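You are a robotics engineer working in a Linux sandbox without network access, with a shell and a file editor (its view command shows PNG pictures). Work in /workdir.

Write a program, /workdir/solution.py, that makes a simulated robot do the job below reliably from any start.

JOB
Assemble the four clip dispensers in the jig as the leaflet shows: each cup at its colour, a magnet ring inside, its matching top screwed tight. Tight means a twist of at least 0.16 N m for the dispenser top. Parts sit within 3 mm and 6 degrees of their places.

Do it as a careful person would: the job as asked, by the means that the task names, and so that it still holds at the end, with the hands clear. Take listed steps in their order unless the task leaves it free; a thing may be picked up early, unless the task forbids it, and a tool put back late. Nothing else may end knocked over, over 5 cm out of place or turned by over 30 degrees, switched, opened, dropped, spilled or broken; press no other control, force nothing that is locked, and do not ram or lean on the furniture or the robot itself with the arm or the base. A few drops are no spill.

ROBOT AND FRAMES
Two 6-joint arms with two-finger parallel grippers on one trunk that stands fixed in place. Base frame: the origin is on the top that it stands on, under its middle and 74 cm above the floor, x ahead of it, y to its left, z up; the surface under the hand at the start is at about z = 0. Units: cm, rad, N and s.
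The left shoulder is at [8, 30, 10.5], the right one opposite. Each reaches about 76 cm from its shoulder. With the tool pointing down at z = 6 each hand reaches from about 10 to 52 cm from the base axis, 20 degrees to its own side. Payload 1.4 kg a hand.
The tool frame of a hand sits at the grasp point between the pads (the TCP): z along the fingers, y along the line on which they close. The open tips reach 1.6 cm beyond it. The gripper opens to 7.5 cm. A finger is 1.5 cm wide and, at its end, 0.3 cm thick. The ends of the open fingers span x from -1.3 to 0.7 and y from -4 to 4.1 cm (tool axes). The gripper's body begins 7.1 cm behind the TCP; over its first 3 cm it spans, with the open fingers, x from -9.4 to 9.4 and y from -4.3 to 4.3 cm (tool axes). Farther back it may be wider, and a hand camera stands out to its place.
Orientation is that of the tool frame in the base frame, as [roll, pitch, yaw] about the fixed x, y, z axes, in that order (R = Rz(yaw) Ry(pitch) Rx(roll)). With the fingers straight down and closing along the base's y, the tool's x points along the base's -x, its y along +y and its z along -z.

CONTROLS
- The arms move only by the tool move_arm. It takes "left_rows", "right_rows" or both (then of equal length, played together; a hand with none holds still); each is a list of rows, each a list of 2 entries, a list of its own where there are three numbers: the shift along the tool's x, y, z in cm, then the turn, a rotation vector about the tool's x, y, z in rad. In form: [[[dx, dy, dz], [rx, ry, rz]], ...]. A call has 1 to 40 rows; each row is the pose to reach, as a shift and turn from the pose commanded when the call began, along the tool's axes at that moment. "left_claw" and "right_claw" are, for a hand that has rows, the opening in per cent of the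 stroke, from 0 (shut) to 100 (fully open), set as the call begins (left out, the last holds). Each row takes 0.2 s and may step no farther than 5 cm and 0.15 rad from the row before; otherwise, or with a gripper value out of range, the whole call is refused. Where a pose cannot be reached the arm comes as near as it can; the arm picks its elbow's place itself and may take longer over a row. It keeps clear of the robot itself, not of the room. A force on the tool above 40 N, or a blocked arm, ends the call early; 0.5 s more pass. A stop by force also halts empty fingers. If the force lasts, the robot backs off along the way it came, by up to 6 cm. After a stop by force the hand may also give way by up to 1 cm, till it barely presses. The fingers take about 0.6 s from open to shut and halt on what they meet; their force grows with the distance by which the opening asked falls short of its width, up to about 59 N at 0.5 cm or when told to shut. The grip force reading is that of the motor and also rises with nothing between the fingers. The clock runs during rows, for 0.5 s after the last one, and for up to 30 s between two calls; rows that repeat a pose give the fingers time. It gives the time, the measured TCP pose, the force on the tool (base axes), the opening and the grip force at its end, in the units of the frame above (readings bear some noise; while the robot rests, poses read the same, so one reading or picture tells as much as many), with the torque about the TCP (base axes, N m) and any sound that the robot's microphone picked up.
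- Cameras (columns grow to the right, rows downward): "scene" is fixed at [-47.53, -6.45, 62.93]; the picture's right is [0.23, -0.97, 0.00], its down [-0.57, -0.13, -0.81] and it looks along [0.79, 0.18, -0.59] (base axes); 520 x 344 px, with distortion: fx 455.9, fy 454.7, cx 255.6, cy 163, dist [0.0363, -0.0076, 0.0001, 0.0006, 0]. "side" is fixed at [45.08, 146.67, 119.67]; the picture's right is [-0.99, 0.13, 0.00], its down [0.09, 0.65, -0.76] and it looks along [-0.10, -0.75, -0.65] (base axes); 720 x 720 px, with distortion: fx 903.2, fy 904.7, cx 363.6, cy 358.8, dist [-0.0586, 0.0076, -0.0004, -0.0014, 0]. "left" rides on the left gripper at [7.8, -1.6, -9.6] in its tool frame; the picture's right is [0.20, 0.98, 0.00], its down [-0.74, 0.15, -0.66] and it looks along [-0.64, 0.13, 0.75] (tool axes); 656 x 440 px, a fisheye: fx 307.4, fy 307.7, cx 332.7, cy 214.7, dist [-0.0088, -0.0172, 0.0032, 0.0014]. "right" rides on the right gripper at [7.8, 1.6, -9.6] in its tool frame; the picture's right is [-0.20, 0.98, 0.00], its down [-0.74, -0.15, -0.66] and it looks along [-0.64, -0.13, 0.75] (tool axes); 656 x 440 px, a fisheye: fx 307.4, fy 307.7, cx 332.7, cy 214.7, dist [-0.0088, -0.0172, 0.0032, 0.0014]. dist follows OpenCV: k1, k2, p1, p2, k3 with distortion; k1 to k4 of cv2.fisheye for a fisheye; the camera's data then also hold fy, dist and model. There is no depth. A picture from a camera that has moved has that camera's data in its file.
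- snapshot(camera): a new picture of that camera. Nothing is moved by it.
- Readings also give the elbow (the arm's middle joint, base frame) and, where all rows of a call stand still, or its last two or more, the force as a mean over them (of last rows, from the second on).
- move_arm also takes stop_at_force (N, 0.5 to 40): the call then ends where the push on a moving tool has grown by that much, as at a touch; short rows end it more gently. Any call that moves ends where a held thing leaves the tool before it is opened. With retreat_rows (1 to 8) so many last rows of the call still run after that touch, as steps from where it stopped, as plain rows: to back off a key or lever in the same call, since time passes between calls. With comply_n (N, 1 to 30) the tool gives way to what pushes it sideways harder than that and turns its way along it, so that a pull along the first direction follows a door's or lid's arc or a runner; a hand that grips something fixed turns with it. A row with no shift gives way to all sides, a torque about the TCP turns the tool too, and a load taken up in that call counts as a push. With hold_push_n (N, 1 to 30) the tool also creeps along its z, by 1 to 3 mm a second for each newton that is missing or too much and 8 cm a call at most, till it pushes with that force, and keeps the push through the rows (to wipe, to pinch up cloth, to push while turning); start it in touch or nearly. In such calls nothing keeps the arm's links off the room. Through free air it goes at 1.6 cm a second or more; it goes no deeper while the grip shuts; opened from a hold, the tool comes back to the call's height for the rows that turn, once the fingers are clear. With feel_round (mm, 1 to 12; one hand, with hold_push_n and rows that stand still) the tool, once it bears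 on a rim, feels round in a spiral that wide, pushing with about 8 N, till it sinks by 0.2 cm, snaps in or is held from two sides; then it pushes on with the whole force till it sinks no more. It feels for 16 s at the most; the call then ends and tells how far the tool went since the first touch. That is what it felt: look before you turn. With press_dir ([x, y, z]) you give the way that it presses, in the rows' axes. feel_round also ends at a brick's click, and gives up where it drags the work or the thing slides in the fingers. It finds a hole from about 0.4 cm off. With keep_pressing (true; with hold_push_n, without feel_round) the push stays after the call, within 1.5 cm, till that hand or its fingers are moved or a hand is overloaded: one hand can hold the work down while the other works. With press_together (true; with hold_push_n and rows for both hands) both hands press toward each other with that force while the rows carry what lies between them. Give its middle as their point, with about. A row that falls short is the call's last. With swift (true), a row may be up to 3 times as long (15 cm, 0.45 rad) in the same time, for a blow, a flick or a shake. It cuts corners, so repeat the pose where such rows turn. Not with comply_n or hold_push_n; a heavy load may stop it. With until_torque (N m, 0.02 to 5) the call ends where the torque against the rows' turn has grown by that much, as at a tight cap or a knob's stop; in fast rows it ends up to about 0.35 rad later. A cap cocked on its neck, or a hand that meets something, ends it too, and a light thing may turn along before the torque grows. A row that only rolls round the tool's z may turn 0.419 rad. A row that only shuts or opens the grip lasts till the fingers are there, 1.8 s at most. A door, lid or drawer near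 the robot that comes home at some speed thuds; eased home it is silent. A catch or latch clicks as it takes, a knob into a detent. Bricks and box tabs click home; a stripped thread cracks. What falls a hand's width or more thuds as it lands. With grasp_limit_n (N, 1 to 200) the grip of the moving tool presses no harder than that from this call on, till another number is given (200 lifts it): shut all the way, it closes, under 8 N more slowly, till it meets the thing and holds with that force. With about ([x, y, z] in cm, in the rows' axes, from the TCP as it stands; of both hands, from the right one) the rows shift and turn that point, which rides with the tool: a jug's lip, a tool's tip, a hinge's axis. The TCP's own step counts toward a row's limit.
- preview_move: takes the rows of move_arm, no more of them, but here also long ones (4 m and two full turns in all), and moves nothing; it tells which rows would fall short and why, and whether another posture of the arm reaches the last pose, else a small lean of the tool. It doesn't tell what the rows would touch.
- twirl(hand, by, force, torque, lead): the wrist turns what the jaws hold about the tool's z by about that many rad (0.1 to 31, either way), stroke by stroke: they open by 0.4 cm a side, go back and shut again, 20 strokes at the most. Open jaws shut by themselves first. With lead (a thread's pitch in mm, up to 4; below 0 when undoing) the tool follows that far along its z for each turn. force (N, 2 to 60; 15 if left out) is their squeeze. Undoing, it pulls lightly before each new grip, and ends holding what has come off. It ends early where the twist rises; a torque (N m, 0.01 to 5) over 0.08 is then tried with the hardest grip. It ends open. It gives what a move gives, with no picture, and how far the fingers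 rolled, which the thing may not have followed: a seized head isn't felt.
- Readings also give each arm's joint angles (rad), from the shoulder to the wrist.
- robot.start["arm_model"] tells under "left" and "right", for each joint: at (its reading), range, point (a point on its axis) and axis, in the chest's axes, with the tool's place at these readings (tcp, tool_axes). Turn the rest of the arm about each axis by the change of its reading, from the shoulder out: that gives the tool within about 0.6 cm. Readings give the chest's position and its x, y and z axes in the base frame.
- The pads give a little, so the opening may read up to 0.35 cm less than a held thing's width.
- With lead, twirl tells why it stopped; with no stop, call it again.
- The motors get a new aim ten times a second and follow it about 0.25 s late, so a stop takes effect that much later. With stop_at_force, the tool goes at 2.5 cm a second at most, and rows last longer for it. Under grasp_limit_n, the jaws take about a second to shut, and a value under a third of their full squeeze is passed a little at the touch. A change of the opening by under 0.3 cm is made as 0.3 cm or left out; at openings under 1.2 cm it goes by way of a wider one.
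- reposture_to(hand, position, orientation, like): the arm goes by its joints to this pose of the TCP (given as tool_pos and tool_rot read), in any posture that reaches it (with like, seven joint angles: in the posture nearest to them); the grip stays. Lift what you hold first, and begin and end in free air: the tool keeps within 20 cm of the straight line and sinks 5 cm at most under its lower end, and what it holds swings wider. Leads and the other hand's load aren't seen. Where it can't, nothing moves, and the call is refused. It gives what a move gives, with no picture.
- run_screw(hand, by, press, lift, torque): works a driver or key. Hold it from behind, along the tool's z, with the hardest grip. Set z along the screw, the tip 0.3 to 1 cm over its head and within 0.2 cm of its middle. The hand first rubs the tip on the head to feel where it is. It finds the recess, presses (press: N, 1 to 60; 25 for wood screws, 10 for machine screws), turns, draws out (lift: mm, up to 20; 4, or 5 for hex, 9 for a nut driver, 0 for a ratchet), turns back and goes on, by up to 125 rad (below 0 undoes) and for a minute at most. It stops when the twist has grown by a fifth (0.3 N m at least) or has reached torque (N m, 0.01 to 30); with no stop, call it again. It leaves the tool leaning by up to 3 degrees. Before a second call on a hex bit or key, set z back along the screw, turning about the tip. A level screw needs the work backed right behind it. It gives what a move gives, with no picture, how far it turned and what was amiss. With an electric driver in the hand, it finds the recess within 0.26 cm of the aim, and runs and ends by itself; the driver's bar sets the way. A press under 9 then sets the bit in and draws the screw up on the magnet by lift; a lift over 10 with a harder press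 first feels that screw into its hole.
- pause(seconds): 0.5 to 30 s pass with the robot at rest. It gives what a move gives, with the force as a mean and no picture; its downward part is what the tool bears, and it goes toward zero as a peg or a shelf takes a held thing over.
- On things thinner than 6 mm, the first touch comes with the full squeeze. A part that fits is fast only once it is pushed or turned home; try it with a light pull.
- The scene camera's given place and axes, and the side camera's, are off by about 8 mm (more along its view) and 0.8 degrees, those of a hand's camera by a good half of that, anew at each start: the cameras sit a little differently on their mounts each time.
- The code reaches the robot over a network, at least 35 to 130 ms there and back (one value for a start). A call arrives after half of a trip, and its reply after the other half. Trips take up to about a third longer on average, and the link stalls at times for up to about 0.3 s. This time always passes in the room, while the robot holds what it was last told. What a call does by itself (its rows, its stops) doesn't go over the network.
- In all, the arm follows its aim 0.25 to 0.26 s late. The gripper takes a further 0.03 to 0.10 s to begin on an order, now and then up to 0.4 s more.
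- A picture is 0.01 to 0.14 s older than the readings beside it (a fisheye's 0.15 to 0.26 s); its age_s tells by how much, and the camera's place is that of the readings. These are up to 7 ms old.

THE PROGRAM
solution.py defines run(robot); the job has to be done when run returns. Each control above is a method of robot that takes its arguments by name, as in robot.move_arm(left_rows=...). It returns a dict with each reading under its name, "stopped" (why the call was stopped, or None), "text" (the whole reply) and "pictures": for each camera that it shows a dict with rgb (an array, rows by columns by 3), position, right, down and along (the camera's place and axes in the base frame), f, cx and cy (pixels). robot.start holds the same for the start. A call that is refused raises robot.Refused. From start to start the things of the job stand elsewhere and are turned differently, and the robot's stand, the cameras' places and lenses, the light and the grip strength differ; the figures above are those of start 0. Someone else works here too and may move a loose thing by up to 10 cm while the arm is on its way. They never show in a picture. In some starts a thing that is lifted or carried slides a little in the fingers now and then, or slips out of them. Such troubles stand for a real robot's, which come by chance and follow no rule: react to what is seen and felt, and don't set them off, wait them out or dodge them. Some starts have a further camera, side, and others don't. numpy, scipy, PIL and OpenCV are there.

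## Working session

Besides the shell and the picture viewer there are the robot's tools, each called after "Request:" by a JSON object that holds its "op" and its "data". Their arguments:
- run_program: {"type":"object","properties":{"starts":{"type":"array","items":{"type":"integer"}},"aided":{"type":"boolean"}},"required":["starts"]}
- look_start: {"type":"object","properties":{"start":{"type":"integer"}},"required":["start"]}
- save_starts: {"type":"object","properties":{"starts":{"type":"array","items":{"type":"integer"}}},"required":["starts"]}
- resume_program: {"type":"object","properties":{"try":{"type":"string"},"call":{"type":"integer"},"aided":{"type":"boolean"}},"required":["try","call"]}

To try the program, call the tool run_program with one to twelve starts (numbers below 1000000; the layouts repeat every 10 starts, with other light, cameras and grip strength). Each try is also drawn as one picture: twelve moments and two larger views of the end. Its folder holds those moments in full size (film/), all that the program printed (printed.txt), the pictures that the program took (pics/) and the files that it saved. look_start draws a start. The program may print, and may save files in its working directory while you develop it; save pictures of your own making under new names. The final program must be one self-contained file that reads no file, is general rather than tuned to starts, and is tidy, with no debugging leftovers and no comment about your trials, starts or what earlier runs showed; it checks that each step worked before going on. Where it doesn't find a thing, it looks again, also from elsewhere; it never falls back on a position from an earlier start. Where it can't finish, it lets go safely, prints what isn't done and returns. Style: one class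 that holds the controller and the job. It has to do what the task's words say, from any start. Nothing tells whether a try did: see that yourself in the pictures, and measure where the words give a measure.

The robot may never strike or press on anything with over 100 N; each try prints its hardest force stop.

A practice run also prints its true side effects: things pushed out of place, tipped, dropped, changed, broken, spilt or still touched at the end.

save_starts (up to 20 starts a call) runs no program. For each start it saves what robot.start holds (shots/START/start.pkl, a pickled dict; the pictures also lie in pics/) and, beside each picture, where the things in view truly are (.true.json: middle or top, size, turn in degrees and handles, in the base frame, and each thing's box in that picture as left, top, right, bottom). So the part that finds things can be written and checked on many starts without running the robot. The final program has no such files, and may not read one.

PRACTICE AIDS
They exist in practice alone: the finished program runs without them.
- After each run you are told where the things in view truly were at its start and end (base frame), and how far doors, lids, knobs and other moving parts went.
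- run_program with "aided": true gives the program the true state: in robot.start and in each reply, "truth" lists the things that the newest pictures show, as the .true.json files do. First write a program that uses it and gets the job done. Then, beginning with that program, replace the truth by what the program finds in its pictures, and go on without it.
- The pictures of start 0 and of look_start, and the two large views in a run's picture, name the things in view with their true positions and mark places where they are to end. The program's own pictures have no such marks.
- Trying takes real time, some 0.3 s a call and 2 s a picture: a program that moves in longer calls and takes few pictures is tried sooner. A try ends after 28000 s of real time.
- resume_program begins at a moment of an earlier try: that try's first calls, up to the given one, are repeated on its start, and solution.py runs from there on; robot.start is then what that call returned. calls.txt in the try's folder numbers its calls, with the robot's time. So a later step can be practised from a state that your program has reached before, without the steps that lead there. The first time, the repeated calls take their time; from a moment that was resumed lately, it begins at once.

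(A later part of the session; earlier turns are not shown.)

View /workdir/v/a.png

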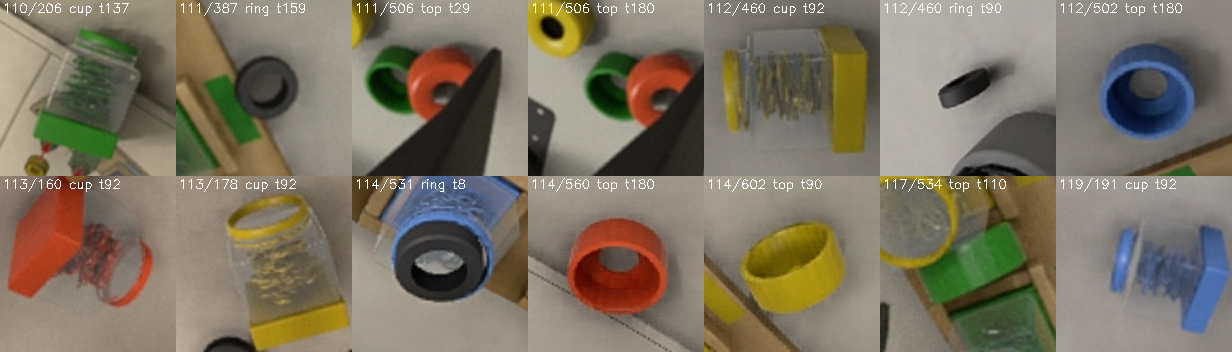

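```bash
cd /workdir && ls && wc -l src/*.py && cat mk && cat src/a_head.py
```

```text
__pycache__
crop.py
drops.py
ed.py
fit0.py
fit003.pkl
fit003b.pkl
geo.py
lib0.py
mk
mont.py
off.py
pics
runs
shots
show.py
solution.py
src
src_023
src_ctx3
src_ctx4
src_ctx5
start0
strays.py
summ.py
t1.py
t10.py
t11.py
t12.py
t13.py
t14.py
t15.py
t16.py
t17.py
t18.py
t19.py
t2.py
t20.py
t21.py
t22.py
t23.py
t24.py
t25.py
t26.py
t2b.py
t3.py
t30.py
t31.py
t32.py
t33.py
t34.py
t4.py
t40.py
t41.py
t42.py
t43.py
t44.py
t45.py
t46.py
t5.py
t50.py
t51.py
t52.py
t6.py
t7.py
t8.py
t9.py
tr.sh
v
   627 src/a_head.py
   538 src/b_ctrl.py
   514 src/c_job.py
    50 src/dev.py
    46 src/drop.py
    29 src/exp1.py
    17 src/exp2.py
    11 src/exp3.py
    13 src/exp4.py
    24 src/exp5.py
    33 src/exp6.py
    22 src/exp7.py
    20 src/exp8.py
     8 src/full.py
    12 src/quick.py
  1964 total
#!/bin/bash
cd /workdir/src; cat a_head.py b_ctrl.py c_job.py dev.py $1.py > ../solution.py; python3 -m py_compile ../solution.py
"""Assemble four clip dispensers in a jig: cups, then magnet rings, then screw tops.

The arms are soft and their readings are a few degrees off, so every grasp and every
insertion is steered by the hand's camera: outlines of the jig and of the parts are fitted
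to each picture, which gives the true pose of the hand, of the target and of what is held.
Lengths are in cm, angles in rad, poses are 4 x 4 matrices in the base frame.
"""
from contextlib import suppress
from itertools import product
from types import SimpleNamespace as Record

import cv2
import numpy as np
from numpy.linalg import inv, norm
from scipy.ndimage import map_coordinates
from scipy.optimize import least_squares
from scipy.spatial.transform import Rotation

UP = np.array([0.0, 0.0, 1.0])
COLOURS = ("red", "blue", "green", "yellow")

# The jig: x runs along the pockets, y toward the colour labels.
POCKETS = (13.5, 4.5, -4.5, -13.5)
PLATE_TOP, POCKET_FLOOR, POCKET_RIM = 0.8, 0.9, 2.0
LABEL_Y = 4.2

# The parts, each with its origin in the middle of its underside.
PARTS = [*product(["cup"], COLOURS), ("ring", "black"), *product(["top"], COLOURS)]
HEIGHT = {"cup": 5.8, "ring": 0.95, "top": 1.9}
SHOULDER_HEIGHT, MOUTH = 4.5, 5.8
RING_SEAT, TOP_LOOSE, TOP_TIGHT = 5.4, 5.3, 4.8
RADIUS = {"cup": 2.27, "ring": 1.6, "top": 2.32}

# The leaflet's board, and its rows of four coloured drawings as (first spot, step).
BOARD_HALF, BOARD_LENGTH, BOARD_LEAN = 21.0, 30.5, np.radians(30)
BOARD_ROWS = (((9.25, 7.0), (2.82, 0.0)), ((-3.8, 9.0), (2.58, -0.56)),
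              ((-3.85, 21.65), (2.6, -0.56)), ((-7.75, 13.3), (-2.85, 0.0)),
              ((-17.3, 8.95), (2.62, -0.55)))

# The hand. A finger's corners are (x, thickness, z) in the tool frame.
STROKE = 7.5
FINGERTIP = (0.68, 0.125, 1.5)
FINGER = np.array([(0.65, 0, 1.55), (-0.6, 0, 1.55), (0.65, 0.25, 1.55), (-0.6, 0.25, 1.55),
                   (0.85, 0, 0), (-1.6, 0, 0), (0.85, 0.35, 0), (-1.6, 0.35, 0),
                   (0.85, 0, -1.8), (-2.6, 0, -1.8), (0.85, 0.65, -1.8), (-2.6, 0.65, -1.8),
                   (0.85, 0, -3.6), (-3.7, 0, -3.6), (0.85, 1.5, -3.6), (-3.7, 1.5, -3.6),
                   (0.85, 0, -5.5), (-5.0, 0, -5.5), (0.85, 2.35, -5.5), (-5.0, 2.35, -5.5),
                   (0.85, 0, -7.2), (-7.5, 0, -7.2), (0.85, 2.35, -7.2), (-7.5, 2.35, -7.2)])
BODY = np.array([(x, y, -8.8, 1.9) for x in (-7.6, -4.4, -1.2) for y in (-2.8, 0, 2.8)]
                + [(-4.4, 0, z, 3.5) for z in (-12, -16, -20, -24)] + [(3, 0, -11.5, 1.8)])

# The arm's six joints among its readings, and how far friction makes each trail its aim.
JOINTS = [0, 1, 3, 4, 5, 6]
SHOULDER, WRIST, ROLL = 1, [3, 4, 5], np.eye(6)[5]
LAG = np.radians([[0.33, 0.3, 0.75, 0.65, 0.65, 0.6], [0.4, 0.3, 0.75, 0.6, 0.7, 0.65]])
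LAG_PER_REACH = np.radians([[0, 0.032, 0.015, 0, 0, 0], [0, 0.02, 0, 0, 0, 0]])

# A grasp puts the point of the pads at (x, z) of the tool against this height of the part.
PAD_POINT = {"cup": (-0.3, 0.0), "ring": (-0.05, 1.3), "top": (-0.15, 1.0)}
GRIP_HEIGHT = {"cup": 3.7, "ring": 0.65, "top": 1.05}
DEPTH_PLAY = {"cup": 1.2, "ring": 0.3, "top": 0.6}
GRIP_FORCE = {"cup": 30, "ring": 40, "top": 40}

# Parts are assembled with the fingers swung forward a little, which eases the reach.
WORK_TILT = 0.12
# A part that cannot be taken so is first taken some other way and relayed to a better place.
RELAY_TILTS = WORK_TILT + 0.13 * np.arange(-3, 8)
RELAY_COST = 2.5

# Screwing: the wrist's roll each way, the push as a depth of command, and torques in N m.
ROLL_RANGE, PRESS = 1.78, 1.0
SEAT_TORQUE, TIGHT_TORQUE = 0.15, 0.42
LEAST_TURN, BRISK_TURN, MOST_TURN = np.radians([340, 425, 800])

# The job is given up after so many actions that complete no step.
PATIENCE = 24

# Places to look from and to rest at, as (position, yaw, tilt).
LOOKOUTS = {"left": (((31, 19, 17), -0.5, 0.12), ((40, 26, 14), -0.6, 0.12), ((21, 7, 15), -1.1, 0.1),
                     ((42, 33, 16), 0.1, 0.3), ((20, 22, 16), -0.6, 0.1), ((28, 34, 16), 0.2, 0.1),
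                     ((54, 32, 14), 0, 0.5), ((14, 12, 14), -1.4, 0), ((44, 42, 14), 0.5, 0.4),
                     ((50, 22, 14), -0.1, 0.4), ((24, 38, 14), 0.9, 0)),
            "right": (((24, -24, 15), 0.2, 0), ((15, -12, 16), 1.2, 0), ((20, -2, 16), 0.4, 0.1),
                      ((22, -10, 15), 0.5, 0.1), ((20, 4, 16), 0.2, 0.1))}
RESTS = {"left": ((28, 36, 16), 0.2, 0.1), "right": ((25, -36, 15), -0.2, 0)}

# Doubts: standard deviations of a pose's shift and turn, and of an edge's place in pixels.
EDGE_BIAS = 1.0
FIXED = np.full(6, 1e-5)
LOST = np.array([1.5, 1.5, 1.5, 0.04, 0.04, 0.04])
IN_POCKET = np.array([0.1, 0.1, 0.01, 1e-4, 1e-4, 1e-4])
ON_CUP = np.array([0.15, 0.15, 0.2, 1e-4, 1e-4, 1e-4])
DRIFT = np.array([0.25, 0.25, 0.25, 0.01, 0.01, 0.01])
IN_HAND = np.array([0.4, 0.1, 0.4, 0.02, 0.15, 0.02])
LYING = {"cup": np.array([1, 1, 0.02, 1e-3, 1e-3, 0.5]),
         "ring": np.array([1, 1, 0.02, 1e-3, 1e-3, 1e-4]),
         "top": np.array([1, 1, 0.02, 1e-3, 1e-3, 1e-4])}


class Trouble(Exception):
    """A step did not work out."""


def altered(record, **changes):
    return Record(**{**vars(record), **changes})


# ---------------------------------------------------------------------------- geometry

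def pose(position=(0, 0, 0), turn=(0, 0, 0)):
    """The pose with this position and this rotation vector."""
    result = np.eye(4)
    result[:3, :3] = cv2.Rodrigues(np.asarray(turn, float))[0]
    result[:3, 3] = position
    return result


def frame_of(axes, position):
    left, _, right = np.linalg.svd(np.transpose(axes))
    result = pose(position)
    result[:3, :3] = left @ right
    return result


def upright(x, y, z, yaw=0.0):
    return pose((x, y, z), (0, 0, yaw))


def tool_pose(position, yaw, tilt=0.0):
    """Fingers down, camera behind them when facing yaw, fingers swung forward by tilt."""
    return upright(*position, yaw) @ pose(turn=(0, np.pi - tilt, 0))


def turn_of(rotation):
    """The rotation vector of a matrix that turns by less than half a turn."""
    axis = 0.5 * np.array([rotation[2, 1] - rotation[1, 2], rotation[0, 2] - rotation[2, 0],
                           rotation[1, 0] - rotation[0, 1]])
    size = norm(axis)
    return axis * np.arctan2(size, 0.5 * (np.trace(rotation[:3, :3]) - 1)) / max(size, 1e-12)


def difference(goal, start):
    """Shift and turn from start to goal, along the base's axes."""
    return np.r_[goal[:3, 3] - start[:3, 3], turn_of(goal[:3, :3] @ start[:3, :3].T)]


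def nudged(start, step):
    """The pose shifted by step[:3] and turned about its origin by step[3:], in base axes."""
    result = pose(turn=step[3:]) @ start
    result[:3, 3] = start[:3, 3] + step[:3]
    return result


def raised(start, height):
    return pose((0, 0, height)) @ start


def carried(frame, points):
    return np.asarray(points, float) @ frame[:3, :3].T + frame[:3, 3]


def yaw_of(frame):
    """The heading of a thing or of a tool, from its y axis."""
    return np.arctan2(-frame[0, 1], frame[1, 1])


def lean_of(frame):
    return np.arccos(np.clip(frame[2, 2], -1, 1))


def apart(one, other):
    return norm(one[:2, 3] - other[:2, 3])


def wrapped(angle, period=2 * np.pi):
    return (angle + period / 2) % period - period / 2


def backed(tool, distance):
    return tool @ pose((0, 0, -distance))


def rows_to(goals, start):
    """Poses as the rows of a call that begins at start."""
    steps = [inv(start) @ goal for goal in goals]
    return [[step[:3, 3].tolist(), Rotation.from_matrix(step[:3, :3]).as_rotvec().tolist()] for step in steps]


def eased(length, pace):
    """Shares of a way, a row each, that begin and end slowly and never step beyond pace."""
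    count = int(1.3 * length / pace) + 4
    return (1 - np.cos(np.pi * np.arange(1, count + 1) / count)) / 2


def box_distance(points, low, high):
    beyond = np.maximum(np.subtract(low, points), np.subtract(points, high))
    return norm(np.maximum(beyond, 0), axis=1) + np.minimum(beyond.max(axis=1), 0)


def post_distance(points, radius, height):
    flat = np.c_[norm(points[:, :2], axis=1), points[:, 2]]
    return box_distance(flat, (-radius, -height), (radius, height))


def part_distance(part, points):
    points = carried(inv(part.pose), points)
    radius, height = RADIUS[part.kind], HEIGHT[part.kind]
    if part.kind == "cup":
        return np.minimum(box_distance(points, (-radius, -radius, 0), (radius, radius, SHOULDER_HEIGHT)),
                          post_distance(points, 1.9, height))
    return post_distance(points, radius, height)


def jig_distance(jig, points):
    points = carried(inv(jig), points)
    walls = [box_distance(points, (x - 3.15, -3.15, -1), (x + 3.15, 3.15, POCKET_RIM)) for x in POCKETS]
    return np.min(walls + [box_distance(points, (-19.5, -3.8, -1), (19.5, 5.2, PLATE_TOP))], axis=0)


def board_distance(board, points):
    """The leaflet with its rear support, as a wedge."""
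    x, y, z = carried(inv(board), points).T
    face = np.max([z * np.sin(BOARD_LEAN) - y * np.cos(BOARD_LEAN), -y, y - 19.5 + 0.13 * z,
                   z - BOARD_LENGTH * np.cos(BOARD_LEAN)], axis=0)
    return box_distance(np.c_[x, face], (-BOARD_HALF, -99), (BOARD_HALF, 0))


def trunk_distance(points):
    """The camera pole on its foot, and the two arms' pedestals."""
    pole = points + np.outer(np.maximum(points[:, 2] - 10, 0), (0.3, 0, 0))
    pedestal = np.c_[points[:, 0] - 6, abs(points[:, 1]) - 30, points[:, 2]]
    return np.min([post_distance(points, 5, 5), post_distance(points, 3.5, 10),
                   post_distance(pole, 2.2, 99), post_distance(pedestal, 5.7, 14),
                   box_distance(pedestal, (-3.5, -10, -1), (3.5, 10, 1))], axis=0)


# ---------------------------------------------------------------------------- outlines

def circle(radius, count):
    angles = np.arange(count) * 2 * np.pi / count
    normals = np.c_[np.cos(angles), np.sin(angles), np.zeros(count)]
    return radius * normals, normals


def segment(start, end, count):
    """Points on a straight edge that has the solid on its left."""
    points = np.c_[np.linspace(start, end, count), np.zeros(count)]
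    normal = np.cross(points[-1] - points[0], UP)
    return points, np.tile(normal / norm(normal), (count, 1))


def rectangle(x0, x1, y0, y1, along, across, corner=0.25):
    sides = (segment((x0 + corner, y0), (x1 - corner, y0), along),
             segment((x1, y0 + corner), (x1, y1 - corner), across),
             segment((x1 - corner, y1), (x0 + corner, y1), along),
             segment((x0, y1 - corner), (x0, y0 + corner), across))
    return tuple(np.vstack(part) for part in zip(*sides))


def rounded_square(half, radius):
    normals = carried(upright(0, 0, 0, np.pi / 16), circle(1, 16)[1])
    return np.sign(normals) * (half - radius) + radius * normals, normals


def samples(points, sides, faces, tint, sure=True, depth=0.0):
    """Points on edges, each between two faces with these normals; depth is a hole's, over its width."""
    count = len(points)
    return Record(points=points, sides=sides, faces=np.broadcast_to(faces, points.shape),
                  tint=np.full(count, tint, object), sure=np.full(count, sure), depth=np.full(count, depth))


def prism(shape, low, high, tint, faint_top=False):
    """Both rims of an upright prism. A faint upper rim helps the fit, but is not missed."""
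    points, normals = shape
    return joined([samples(points + low * UP, normals, -UP, tint),
                   samples(points + high * UP, normals, UP, tint, not faint_top)])


def flanks(shape, heights, tint):
    """The upright edges between the facets of a convex prism."""
    points, normals = shape
    before, after = (normals + np.roll(normals, shift, axis=0) for shift in (1, -1))
    return joined([samples(points + height * UP, before, after, tint) for height in heights])


def hole(radius, count, low, high, tint):
    points, normals = circle(radius, count)
    return joined([samples(points + height * UP, -normals, face, tint, depth=(high - low) / (2 * radius))
                   for height, face in ((low, -UP), (high, UP))])


def joined(prisms):
    return Record(**{key: np.concatenate([getattr(part, key) for part in prisms]) for key in vars(prisms[0])})


def portion(outline, chosen):
    return Record(**{key: values[chosen] for key, values in vars(outline).items()})


def band_outline(tint):
    return joined([prism(circle(1.87, 36), 5.25, 5.75, tint), flanks(circle(1.87, 36), [5.5], tint)])


def neck_outline(tint):
    return joined([band_outline(tint), hole(1.62, 24, 5.38, 5.7, tint)])


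def eye_outline(count):
    """The hole through a ring, whose shape shows how the ring leans."""
    return hole(0.97, count, 0.0, 0.9, "black")


def part_outline(kind, tint):
    if kind == "cup":
        foot = rectangle(-2.25, 2.25, -2.25, 2.25, 16, 16, 0.35)
        return joined([prism(foot, 0.06, 1.25, tint, faint_top=True), neck_outline(tint),
                       flanks(rounded_square(2.265, 0.15), np.linspace(0.25, 1.05, 5), tint)])
    if kind == "ring":
        return joined([prism(circle(1.6, 36), 0.06, 0.85, tint), eye_outline(18),
                       flanks(circle(1.6, 36), [0.3, 0.6], tint)])
    return joined([prism(circle(2.29, 44), 0.0, 1.8, tint), hole(0.98, 18, 1.66, 1.77, tint),
                   flanks(circle(2.29, 44), [0.4, 0.9, 1.4], tint)])


def new_part(kind, tint, frame):
    return Record(kind=kind, tint=tint, pose=frame, outline=part_outline(kind, tint),
                  doubt=LYING[kind], seen=True, trust=1.0)


def open_for(part):
    return 2 * RADIUS[part.kind] + 1.8


def jig_outline(order):
    prisms = []
    for x, colour in zip(POCKETS, order):
        prisms += [prism(rectangle(x - 2.2, x + 2.2, LABEL_Y - 0.7, LABEL_Y + 0.7, 12, 4), 0.87, 0.87, colour),
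                   prism(segment((x - 2.8, -3.13), (x + 2.8, -3.13), 10), 1.95, 1.95, "wood")]
    edges = [segment((19.2, 5.16), (-19.2, 5.16), 60), segment((19.49, -3.4), (19.49, 4.9), 16),
             segment((-19.49, 4.9), (-19.49, -3.4), 16)]
< truncated lines 430-452 >
...], axis=-1) @ camera[:3, :3].T


def on_level(picture, camera, pixels, height):
    lines = sight_lines(picture, camera, pixels)
    return camera[:3, 3] + lines * (height - camera[2, 3]) / np.minimum(lines[..., 2:], -1e-3)


def sampled(image, pixels, order=0, outside=0):
    return map_coordinates(image, [pixels[..., 1], pixels[..., 0]], order=order, cval=outside)


def tints_of(rgb):
    """For each tint a mask, and an image whose slope marks that tint's edges."""
    image = rgb.astype(np.float32)
    brightest = image.max(axis=2)
    plain = (brightest > 0.6 * np.percentile(brightest, 85)) & (image.min(axis=2) > 0.67 * brightest)
    image *= 150 / np.median(image[plain], axis=0)
    red, green, blue = image.transpose(2, 0, 1)
    smooth = cv2.GaussianBlur(image, (0, 0), 0.7) / 255
    hue, saturation, value = cv2.cvtColor(smooth, cv2.COLOR_RGB2HSV).transpose(2, 0, 1)
    vivid = saturation * value > 0.045
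    masks = {"red": ((hue < 22) | (hue > 345)) & (saturation > 0.5) & vivid,
             "yellow": (hue > 44) & (hue < 70) & (saturation > 0.45) & vivid,
             "green": (hue > 85) & (hue < 165) & (saturation > 0.35) & vivid,
             "blue": (hue > 195) & (hue < 245) & (saturation > 0.33) & vivid,
             "wood": (hue > 22) & (hue < 46) & (saturation > 0.22) & (value > 0.1),
             "black": (value < 0.29) & (saturation * value < 0.06)}
    slopes = {"red": red - green, "yellow": green - blue, "green": green - red,
              "blue": blue - red, "wood": red - blue, "black": -image.mean(axis=2)}
    return {tint: mask.astype(np.uint8) for tint, mask in masks.items()}, slopes


def finger_points(width):
    return [np.c_[FINGER[:, 0], side * (width / 2 + FINGER[:, 1]), FINGER[:, 2]] for side in (-1, 1)]


def covered(mask, picture, camera, solids):
    """The mask with these convex solids painted into it."""
    painted = np.zeros_like(mask)
    for solid in solids:
        corners = project(picture, camera, solid).round().astype(np.int32)
        cv2.fillConvexPoly(painted, cv2.convexHull(corners), 1)
    return mask | cv2.dilate(painted, np.ones((5, 5), np.uint8))


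def hidden_mask(picture, mount, width):
    """Where the hand's own fingers and body, or the edge of the lens, hide the view."""
    rows, columns = picture["rgb"].shape[:2]
    mask = np.ones((rows, columns), np.uint8)
    cv2.circle(mask, (round(picture["cx"]), round(picture["cy"])), columns // 2 - 8, 0, -1)
    mask[:3] = mask[-3:] = 1
    solids = [finger[k:k + 8] for finger in finger_points(width) for k in range(0, len(FINGER) - 4, 4)]
    solids += [[(x, y + dy, z) for x in (0.8, -7) for dy in (0, 2) for z in (-6.1, -10)]
               for y in range(-6, 6, 2)]
    return covered(mask, picture, mount, solids)


def find_edges(view, camera, frame, outline, reach):
    """Search across an outline's silhouette, up to reach pixels, for the picture's edges."""
    toward = (inv(frame) @ camera)[:3, 3] - outline.points
    to_side, to_face = ((toward * normals).sum(axis=1) for normals in (outline.sides, outline.faces))
    open_to_view = abs(to_side * to_face) >= outline.depth * (toward[:, :2] ** 2).sum(axis=1)
    points, sides, faces, tint, sure, _ = vars(portion(outline, (to_side * to_face < 0) & open_to_view)).values()
    pixels, ahead, beyond = (project(view.picture, camera, carried(frame, points + 0.01 * step))
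                             for step in (0, np.cross(faces, sides), sides + faces))
    along = (ahead - pixels) / (norm(ahead - pixels, axis=1, keepdims=True) + 1e-12)
    across = along[:, ::-1] * (1, -1)
    across *= np.sign(((beyond - pixels) * across).sum(axis=1, keepdims=True))
    seen = sampled(view.hidden, pixels, outside=1) == 0
    points, pixels, along, across, tint = (part[seen] for part in (points, pixels, along, across, tint))
    steps = np.arange(-reach - 1.5, reach + 1.6, 0.5)
    offsets, found = np.zeros(len(points)), np.zeros(len(points), bool)
    for name in set(tint):
        chosen = tint == name
        line = pixels[chosen, None] + across[chosen, None] * steps[:, None]
        strip = line + np.array([-1, 0, 1])[:, None, None, None] * along[chosen, None]
        tinted, light = (sampled(view.slopes[key], strip, 1).mean(axis=0) for key in (name, "black"))
        drop = tinted[:, :-4] - tinted[:, 4:] + 0.5 * abs(light[:, :-4] - light[:, 4:])
        before, here, after = drop[:, :-2], drop[:, 1:-1], drop[:, 2:]
        inner = sampled(view.masks[name], line)
        usable = ((here >= before) & (here > after) & (here > 11)
                  & (inner[:, :-6] | inner[:, 1:-5] > 0)
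                  & (sampled(view.hidden, line[:, 3:-3], outside=1) == 0))
        merit = usable * here * (1 - 0.5 * (steps[3:-3] / (reach + 0.5)) ** 2)
        best = np.arange(len(line)), merit.argmax(axis=1)
        bend = np.minimum(before[best] - 2 * here[best] + after[best], -1e-6)
        offsets[chosen] = steps[3:-3][best[1]] + np.clip(0.25 * (before[best] - after[best]) / bend, -0.5, 0.5)
        found[chosen] = usable[best]
    return Record(points=points[found], pixels=(pixels + across * offsets[:, None])[found],
                  across=across[found], sure=sure[seen][found], visible=sure[seen].sum(),
                  share=sure[seen].sum() / max(1, sure.sum()))


def fit_outlines(view, bodies, camera_doubt, reaches, expected=None):
    """Move the view's camera and the bodies, each within its doubt, till the outlines fit.

    A doubt holds six standard deviations (shift and turn, base axes); the camera's are about
    the TCP, and about the expected tool pose if one is given. Blur may bloat or shrink each
    outline as a whole, which is left out of the fit. Sets each body's pose, its numbers of
    visible and of fitting edge samples, and their shares; returns the tool's pose.
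    """
    poses = [view.tool] + [body.pose for body in bodies]
    priors = poses if expected is None else [expected] + poses[1:]
    stiffness = np.concatenate([camera_doubt] + [body.doubt for body in bodies]) ** -2.0
    for reach in reaches:
        edges = [find_edges(view, poses[0] @ view.mount, frame, body.outline, reach)
                 for body, frame in zip(bodies, poses[1:])]
        for tolerance in (reach / 2, reach / 3, reach / 5):
            hessian = np.diag(stiffness)
            gradient = stiffness * np.concatenate([difference(*pair) for pair in zip(poses, priors)])
            for index, (body, edge) in enumerate(zip(bodies, edges), 1):
                points = carried(poses[index], edge.points)
                probes = points + np.vstack([np.zeros(3), 1e-3 * np.eye(3)])[:, None]
                gaps = ((project(view.picture, poses[0] @ view.mount, probes) - edge.pixels)
                        * edge.across).sum(axis=-1)
                slope = (gaps[1:] - gaps[0]).T / 1e-3
                jacobian = np.hstack([-slope, -np.cross(points - poses[0][:3, 3], slope),
                                      slope, np.cross(points - poses[index][:3, 3], slope)])
                weights = 1 / (tolerance ** 2 + gaps[0] ** 2)
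                unknowns = np.r_[0:6, 6 * index:6 * index + 6]
                bloat = weights @ jacobian / (weights.sum() + EDGE_BIAS ** -2)
                weighted = weights[:, None] * (jacobian - bloat)
                hessian[np.ix_(unknowns, unknowns)] += weighted.T @ jacobian
                gradient[unknowns] += weighted.T @ gaps[0]
                body.hits = int((edge.sure & (abs(gaps[0]) < np.maximum(0.06 * norm(slope, axis=1), 1))).sum())
                body.match, body.share, body.visible = body.hits / max(edge.visible, 1), edge.share, edge.visible
            steps = -np.linalg.solve(hessian, gradient).reshape(-1, 6)
            poses = [nudged(*pair) for pair in zip(poses, steps)]
    for body, frame in zip(bodies, poses[1:]):
        body.pose = frame
    return poses[0]


def find_fingertips(pictures):
    """The pixels of both open fingertips, which stay dark while the background changes."""
    image = np.max([picture["rgb"][..., 0] for picture in pictures], axis=0).astype(np.float32)
    dark = (image < 0.45 * np.percentile(image, 80)).astype(np.uint8)
    labels = cv2.connectedComponents(cv2.morphologyEx(dark, cv2.MORPH_OPEN, np.ones((3, 3))))[1]
    middle = image.shape[1] // 2
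    rows, columns = np.nonzero(labels == np.bincount(labels[-30:, middle - 60:middle + 60].ravel())[1:].argmax() + 1)
    tips = []
    for side in (-1, 1):
        finger = abs(columns - middle - side * 90) < 70
        row = rows[finger].min()
        column = round(columns[finger & (rows < row + 3)].mean())
        patch = image[row - 8:row + 9, column - 8:column + 9]
        limit = (np.median(patch[:5]) + np.percentile(patch[-5:], 15)) / 2
        fine = (cv2.resize(patch, None, fx=8, fy=8, interpolation=cv2.INTER_CUBIC) < limit).astype(np.uint8)
        parts = cv2.connectedComponents(fine)[1]
        v, u = np.nonzero(parts == np.bincount(parts[-8:].ravel())[1:].argmax() + 1)
        tips.append((column - 8.5 + (u[v < v.min() + 24].mean() + 0.5) / 8, row - 8.5 + (v.min() + 0.5) / 8))
    return np.array(tips)


def find_labels(view):
    """The jig's four labels in the picture, as (colour, pixel), in the order of its pockets."""
    camera = view.tool @ view.mount
    labels = []
    for colour in COLOURS:
        count, parts, stats, centres = cv2.connectedComponentsWithStats(view.masks[colour] & (1 - view.hidden))
        options = []
        for index in np.nonzero(stats[1:, cv2.CC_STAT_AREA] > 80)[0] + 1:
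            blob = (parts == index).astype(np.uint8)
            border = cv2.dilate(blob, np.ones((7, 7))) > cv2.dilate(blob, np.ones((5, 5)))
            flat = on_level(view.picture, camera, np.argwhere(blob)[:, ::-1], PLATE_TOP)
            short, long = sorted(cv2.minAreaRect(flat[:, :2].astype(np.float32))[1])
            if view.masks["wood"][border].mean() > 0.6 and 0.8 < short < 2.5 and 3 < long < 6.5:
                options.append((abs(long - 4.4) + abs(short - 1.4), colour, centres[index]))
        if not options:
            return None
        labels.append(min(options, key=lambda option: option[0])[1:])
    places = on_level(view.picture, camera, [pixel for _, pixel in labels], PLATE_TOP)
    axis = np.linalg.svd(places - places.mean(axis=0))[2][0]
    beside = [project(view.picture, camera, places + side * 4 * np.cross(UP, axis)) for side in (-1, 1)]
    wood = [sampled(view.masks["wood"], pixels).sum() for pixels in beside]
    along = places @ axis * (1 if wood[0] > wood[1] else -1)
    if wood[0] == wood[1] or abs(np.diff(np.sort(along)) - 9).max() > 2.5:
        return None
    return [labels[index] for index in np.argsort(-along)]


def candidates(view, kind, tint, centre, span):
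    """Places within span of centre where a level cut through the picture looks like the part."""
    cell = 0.15
    axis = np.arange(-span - 3, span + 3, cell)
    x, y = np.meshgrid(centre[0] + axis, centre[1] + axis)
    distance = np.hypot(*np.mgrid[-21:22, -21:22]) * cell
    cuts = {"cup": ((5.5, 1.62, 1.9, 0.8), (5.5, 2.3, 2.7, -0.35), (5.5, 0, 1.2, -0.15), (1.1, 1.3, 2.2, 0.45)),
            "ring": ((0.8, 1.1, 1.5, 1.1), (0.8, 2.0, 2.4, -0.8), (0.5, 0, 0.6, -0.3)),
            "top": ((1.75, 1.2, 2.1, 1.1), (1.75, 2.7, 3.1, -0.6), (1.75, 0, 0.7, -0.4))}[kind]
    camera = view.tool @ view.mount
    score = np.zeros(x.shape, np.float32)
    for height, inner, outer, weight in cuts:
        pixels = project(view.picture, camera, np.dstack([x, y, np.full_like(x, height)]))
        seen = sampled(1 - view.hidden, pixels).astype(np.float32)
        band = ((distance >= inner) & (distance <= outer)).astype(np.float32)
        band /= band.sum()
        score += (weight * cv2.filter2D(seen * sampled(view.masks[tint], pixels), -1, band)
                  / np.maximum(cv2.filter2D(seen, -1, band), 0.6))
    peaks = (score == cv2.dilate(score, np.ones((15, 15)))) & (score > 0.45)
    ranked = np.argsort(-score[peaks])[:8]
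    return np.c_[x[peaks], y[peaks]][ranked]


def find_board(views, jig):
    """The leaflet's pose from its coloured drawings: origin mid-bottom, y toward its back."""
    spots = np.array([[np.add(first, np.multiply(step, k)) for first, step in BOARD_ROWS] for k in range(4)])
    spots = np.dstack([spots[..., 0], spots[..., 1] * np.sin(BOARD_LEAN), spots[..., 1] * np.cos(BOARD_LEAN)])
    nearness = [[np.exp(-cv2.distanceTransform(1 - (view.masks[colour] & (1 - view.hidden)), cv2.DIST_L2, 3) / 6)
                 for colour in COLOURS] for view in views]
    best, score = carried(jig, (0, -13, 0)) * (1, 1, 0) + (0, 0, yaw_of(jig) + np.pi), 0.0
    for span, swing, count in ((20, 0.6, 20), (2, 0.08, 5)):
        shifts = np.mgrid[-count:count + 1, -count:count + 1, :1].reshape(3, -1).T * span / count
        trials = []
        for yaw in best[2] + np.linspace(-swing, swing, count + 1):
            points = carried(upright(best[0], best[1], 0, yaw), spots) + shifts[:, None, None]
            total = 0
            for view, maps in zip(views, nearness):
                pixels = project(view.picture, view.tool @ view.mount, points)
                total = total + sum(sampled(maps[k], pixels[:, k]).sum(axis=1) for k in range(4))
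            trials.append((total.max(), *(best[:2] + shifts[total.argmax(), :2]), yaw))
        score, *best = max(trials)
        best = np.array(best)
    return upright(best[0], best[1], 0, best[2]), score


# ---------------------------------------------------------------------------- kinematics

def chain(arm, angles, skew):
    """The tool's pose at these joint angles, and the frames of the links that carry the joints.

    skew displaces the last joint with the hand; it stands for all errors of the readings.
    """
    frame, links = np.eye(4), []
    for axis, point, angle in zip(arm.axes, arm.points, angles - arm.reference):
        links.append(frame @ skew if len(links) == 5 else frame)
        joint = pose(turn=axis * angle)
        joint[:3, 3] = point - joint[:3, :3] @ point
        frame = links[-1] @ joint
    return frame @ arm.tool, np.array(links)


def forward(arm, angles, skew=np.eye(4)):
    return chain(arm, angles, skew)[0]


def jacobian_of(arm, angles, skew):
    tool, links = chain(arm, angles, skew)
    axes = np.einsum("jik,jk->ji", links[:, :3, :3], arm.axes)
    points = np.einsum("jik,jk->ji", links[:, :3, :3], arm.points) + links[:, :3, 3]
    return tool, np.vstack([np.cross(axes, tool[:3, 3] - points).T, axes.T])


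def inverse(arm, goal, seed, skew=np.eye(4)):
    """Joint angles near the seed that put the tool at the goal, or None."""
    angles = np.array(seed, float)
    for _ in range(30):
        tool, jacobian = jacobian_of(arm, angles, skew)
        error = difference(goal, tool)
        if abs(error).max() < 1e-5:
            return angles
        step = np.linalg.lstsq(jacobian, error, rcond=None)[0]
        angles += step / max(1, abs(step).max() / 0.4)
    return None
```

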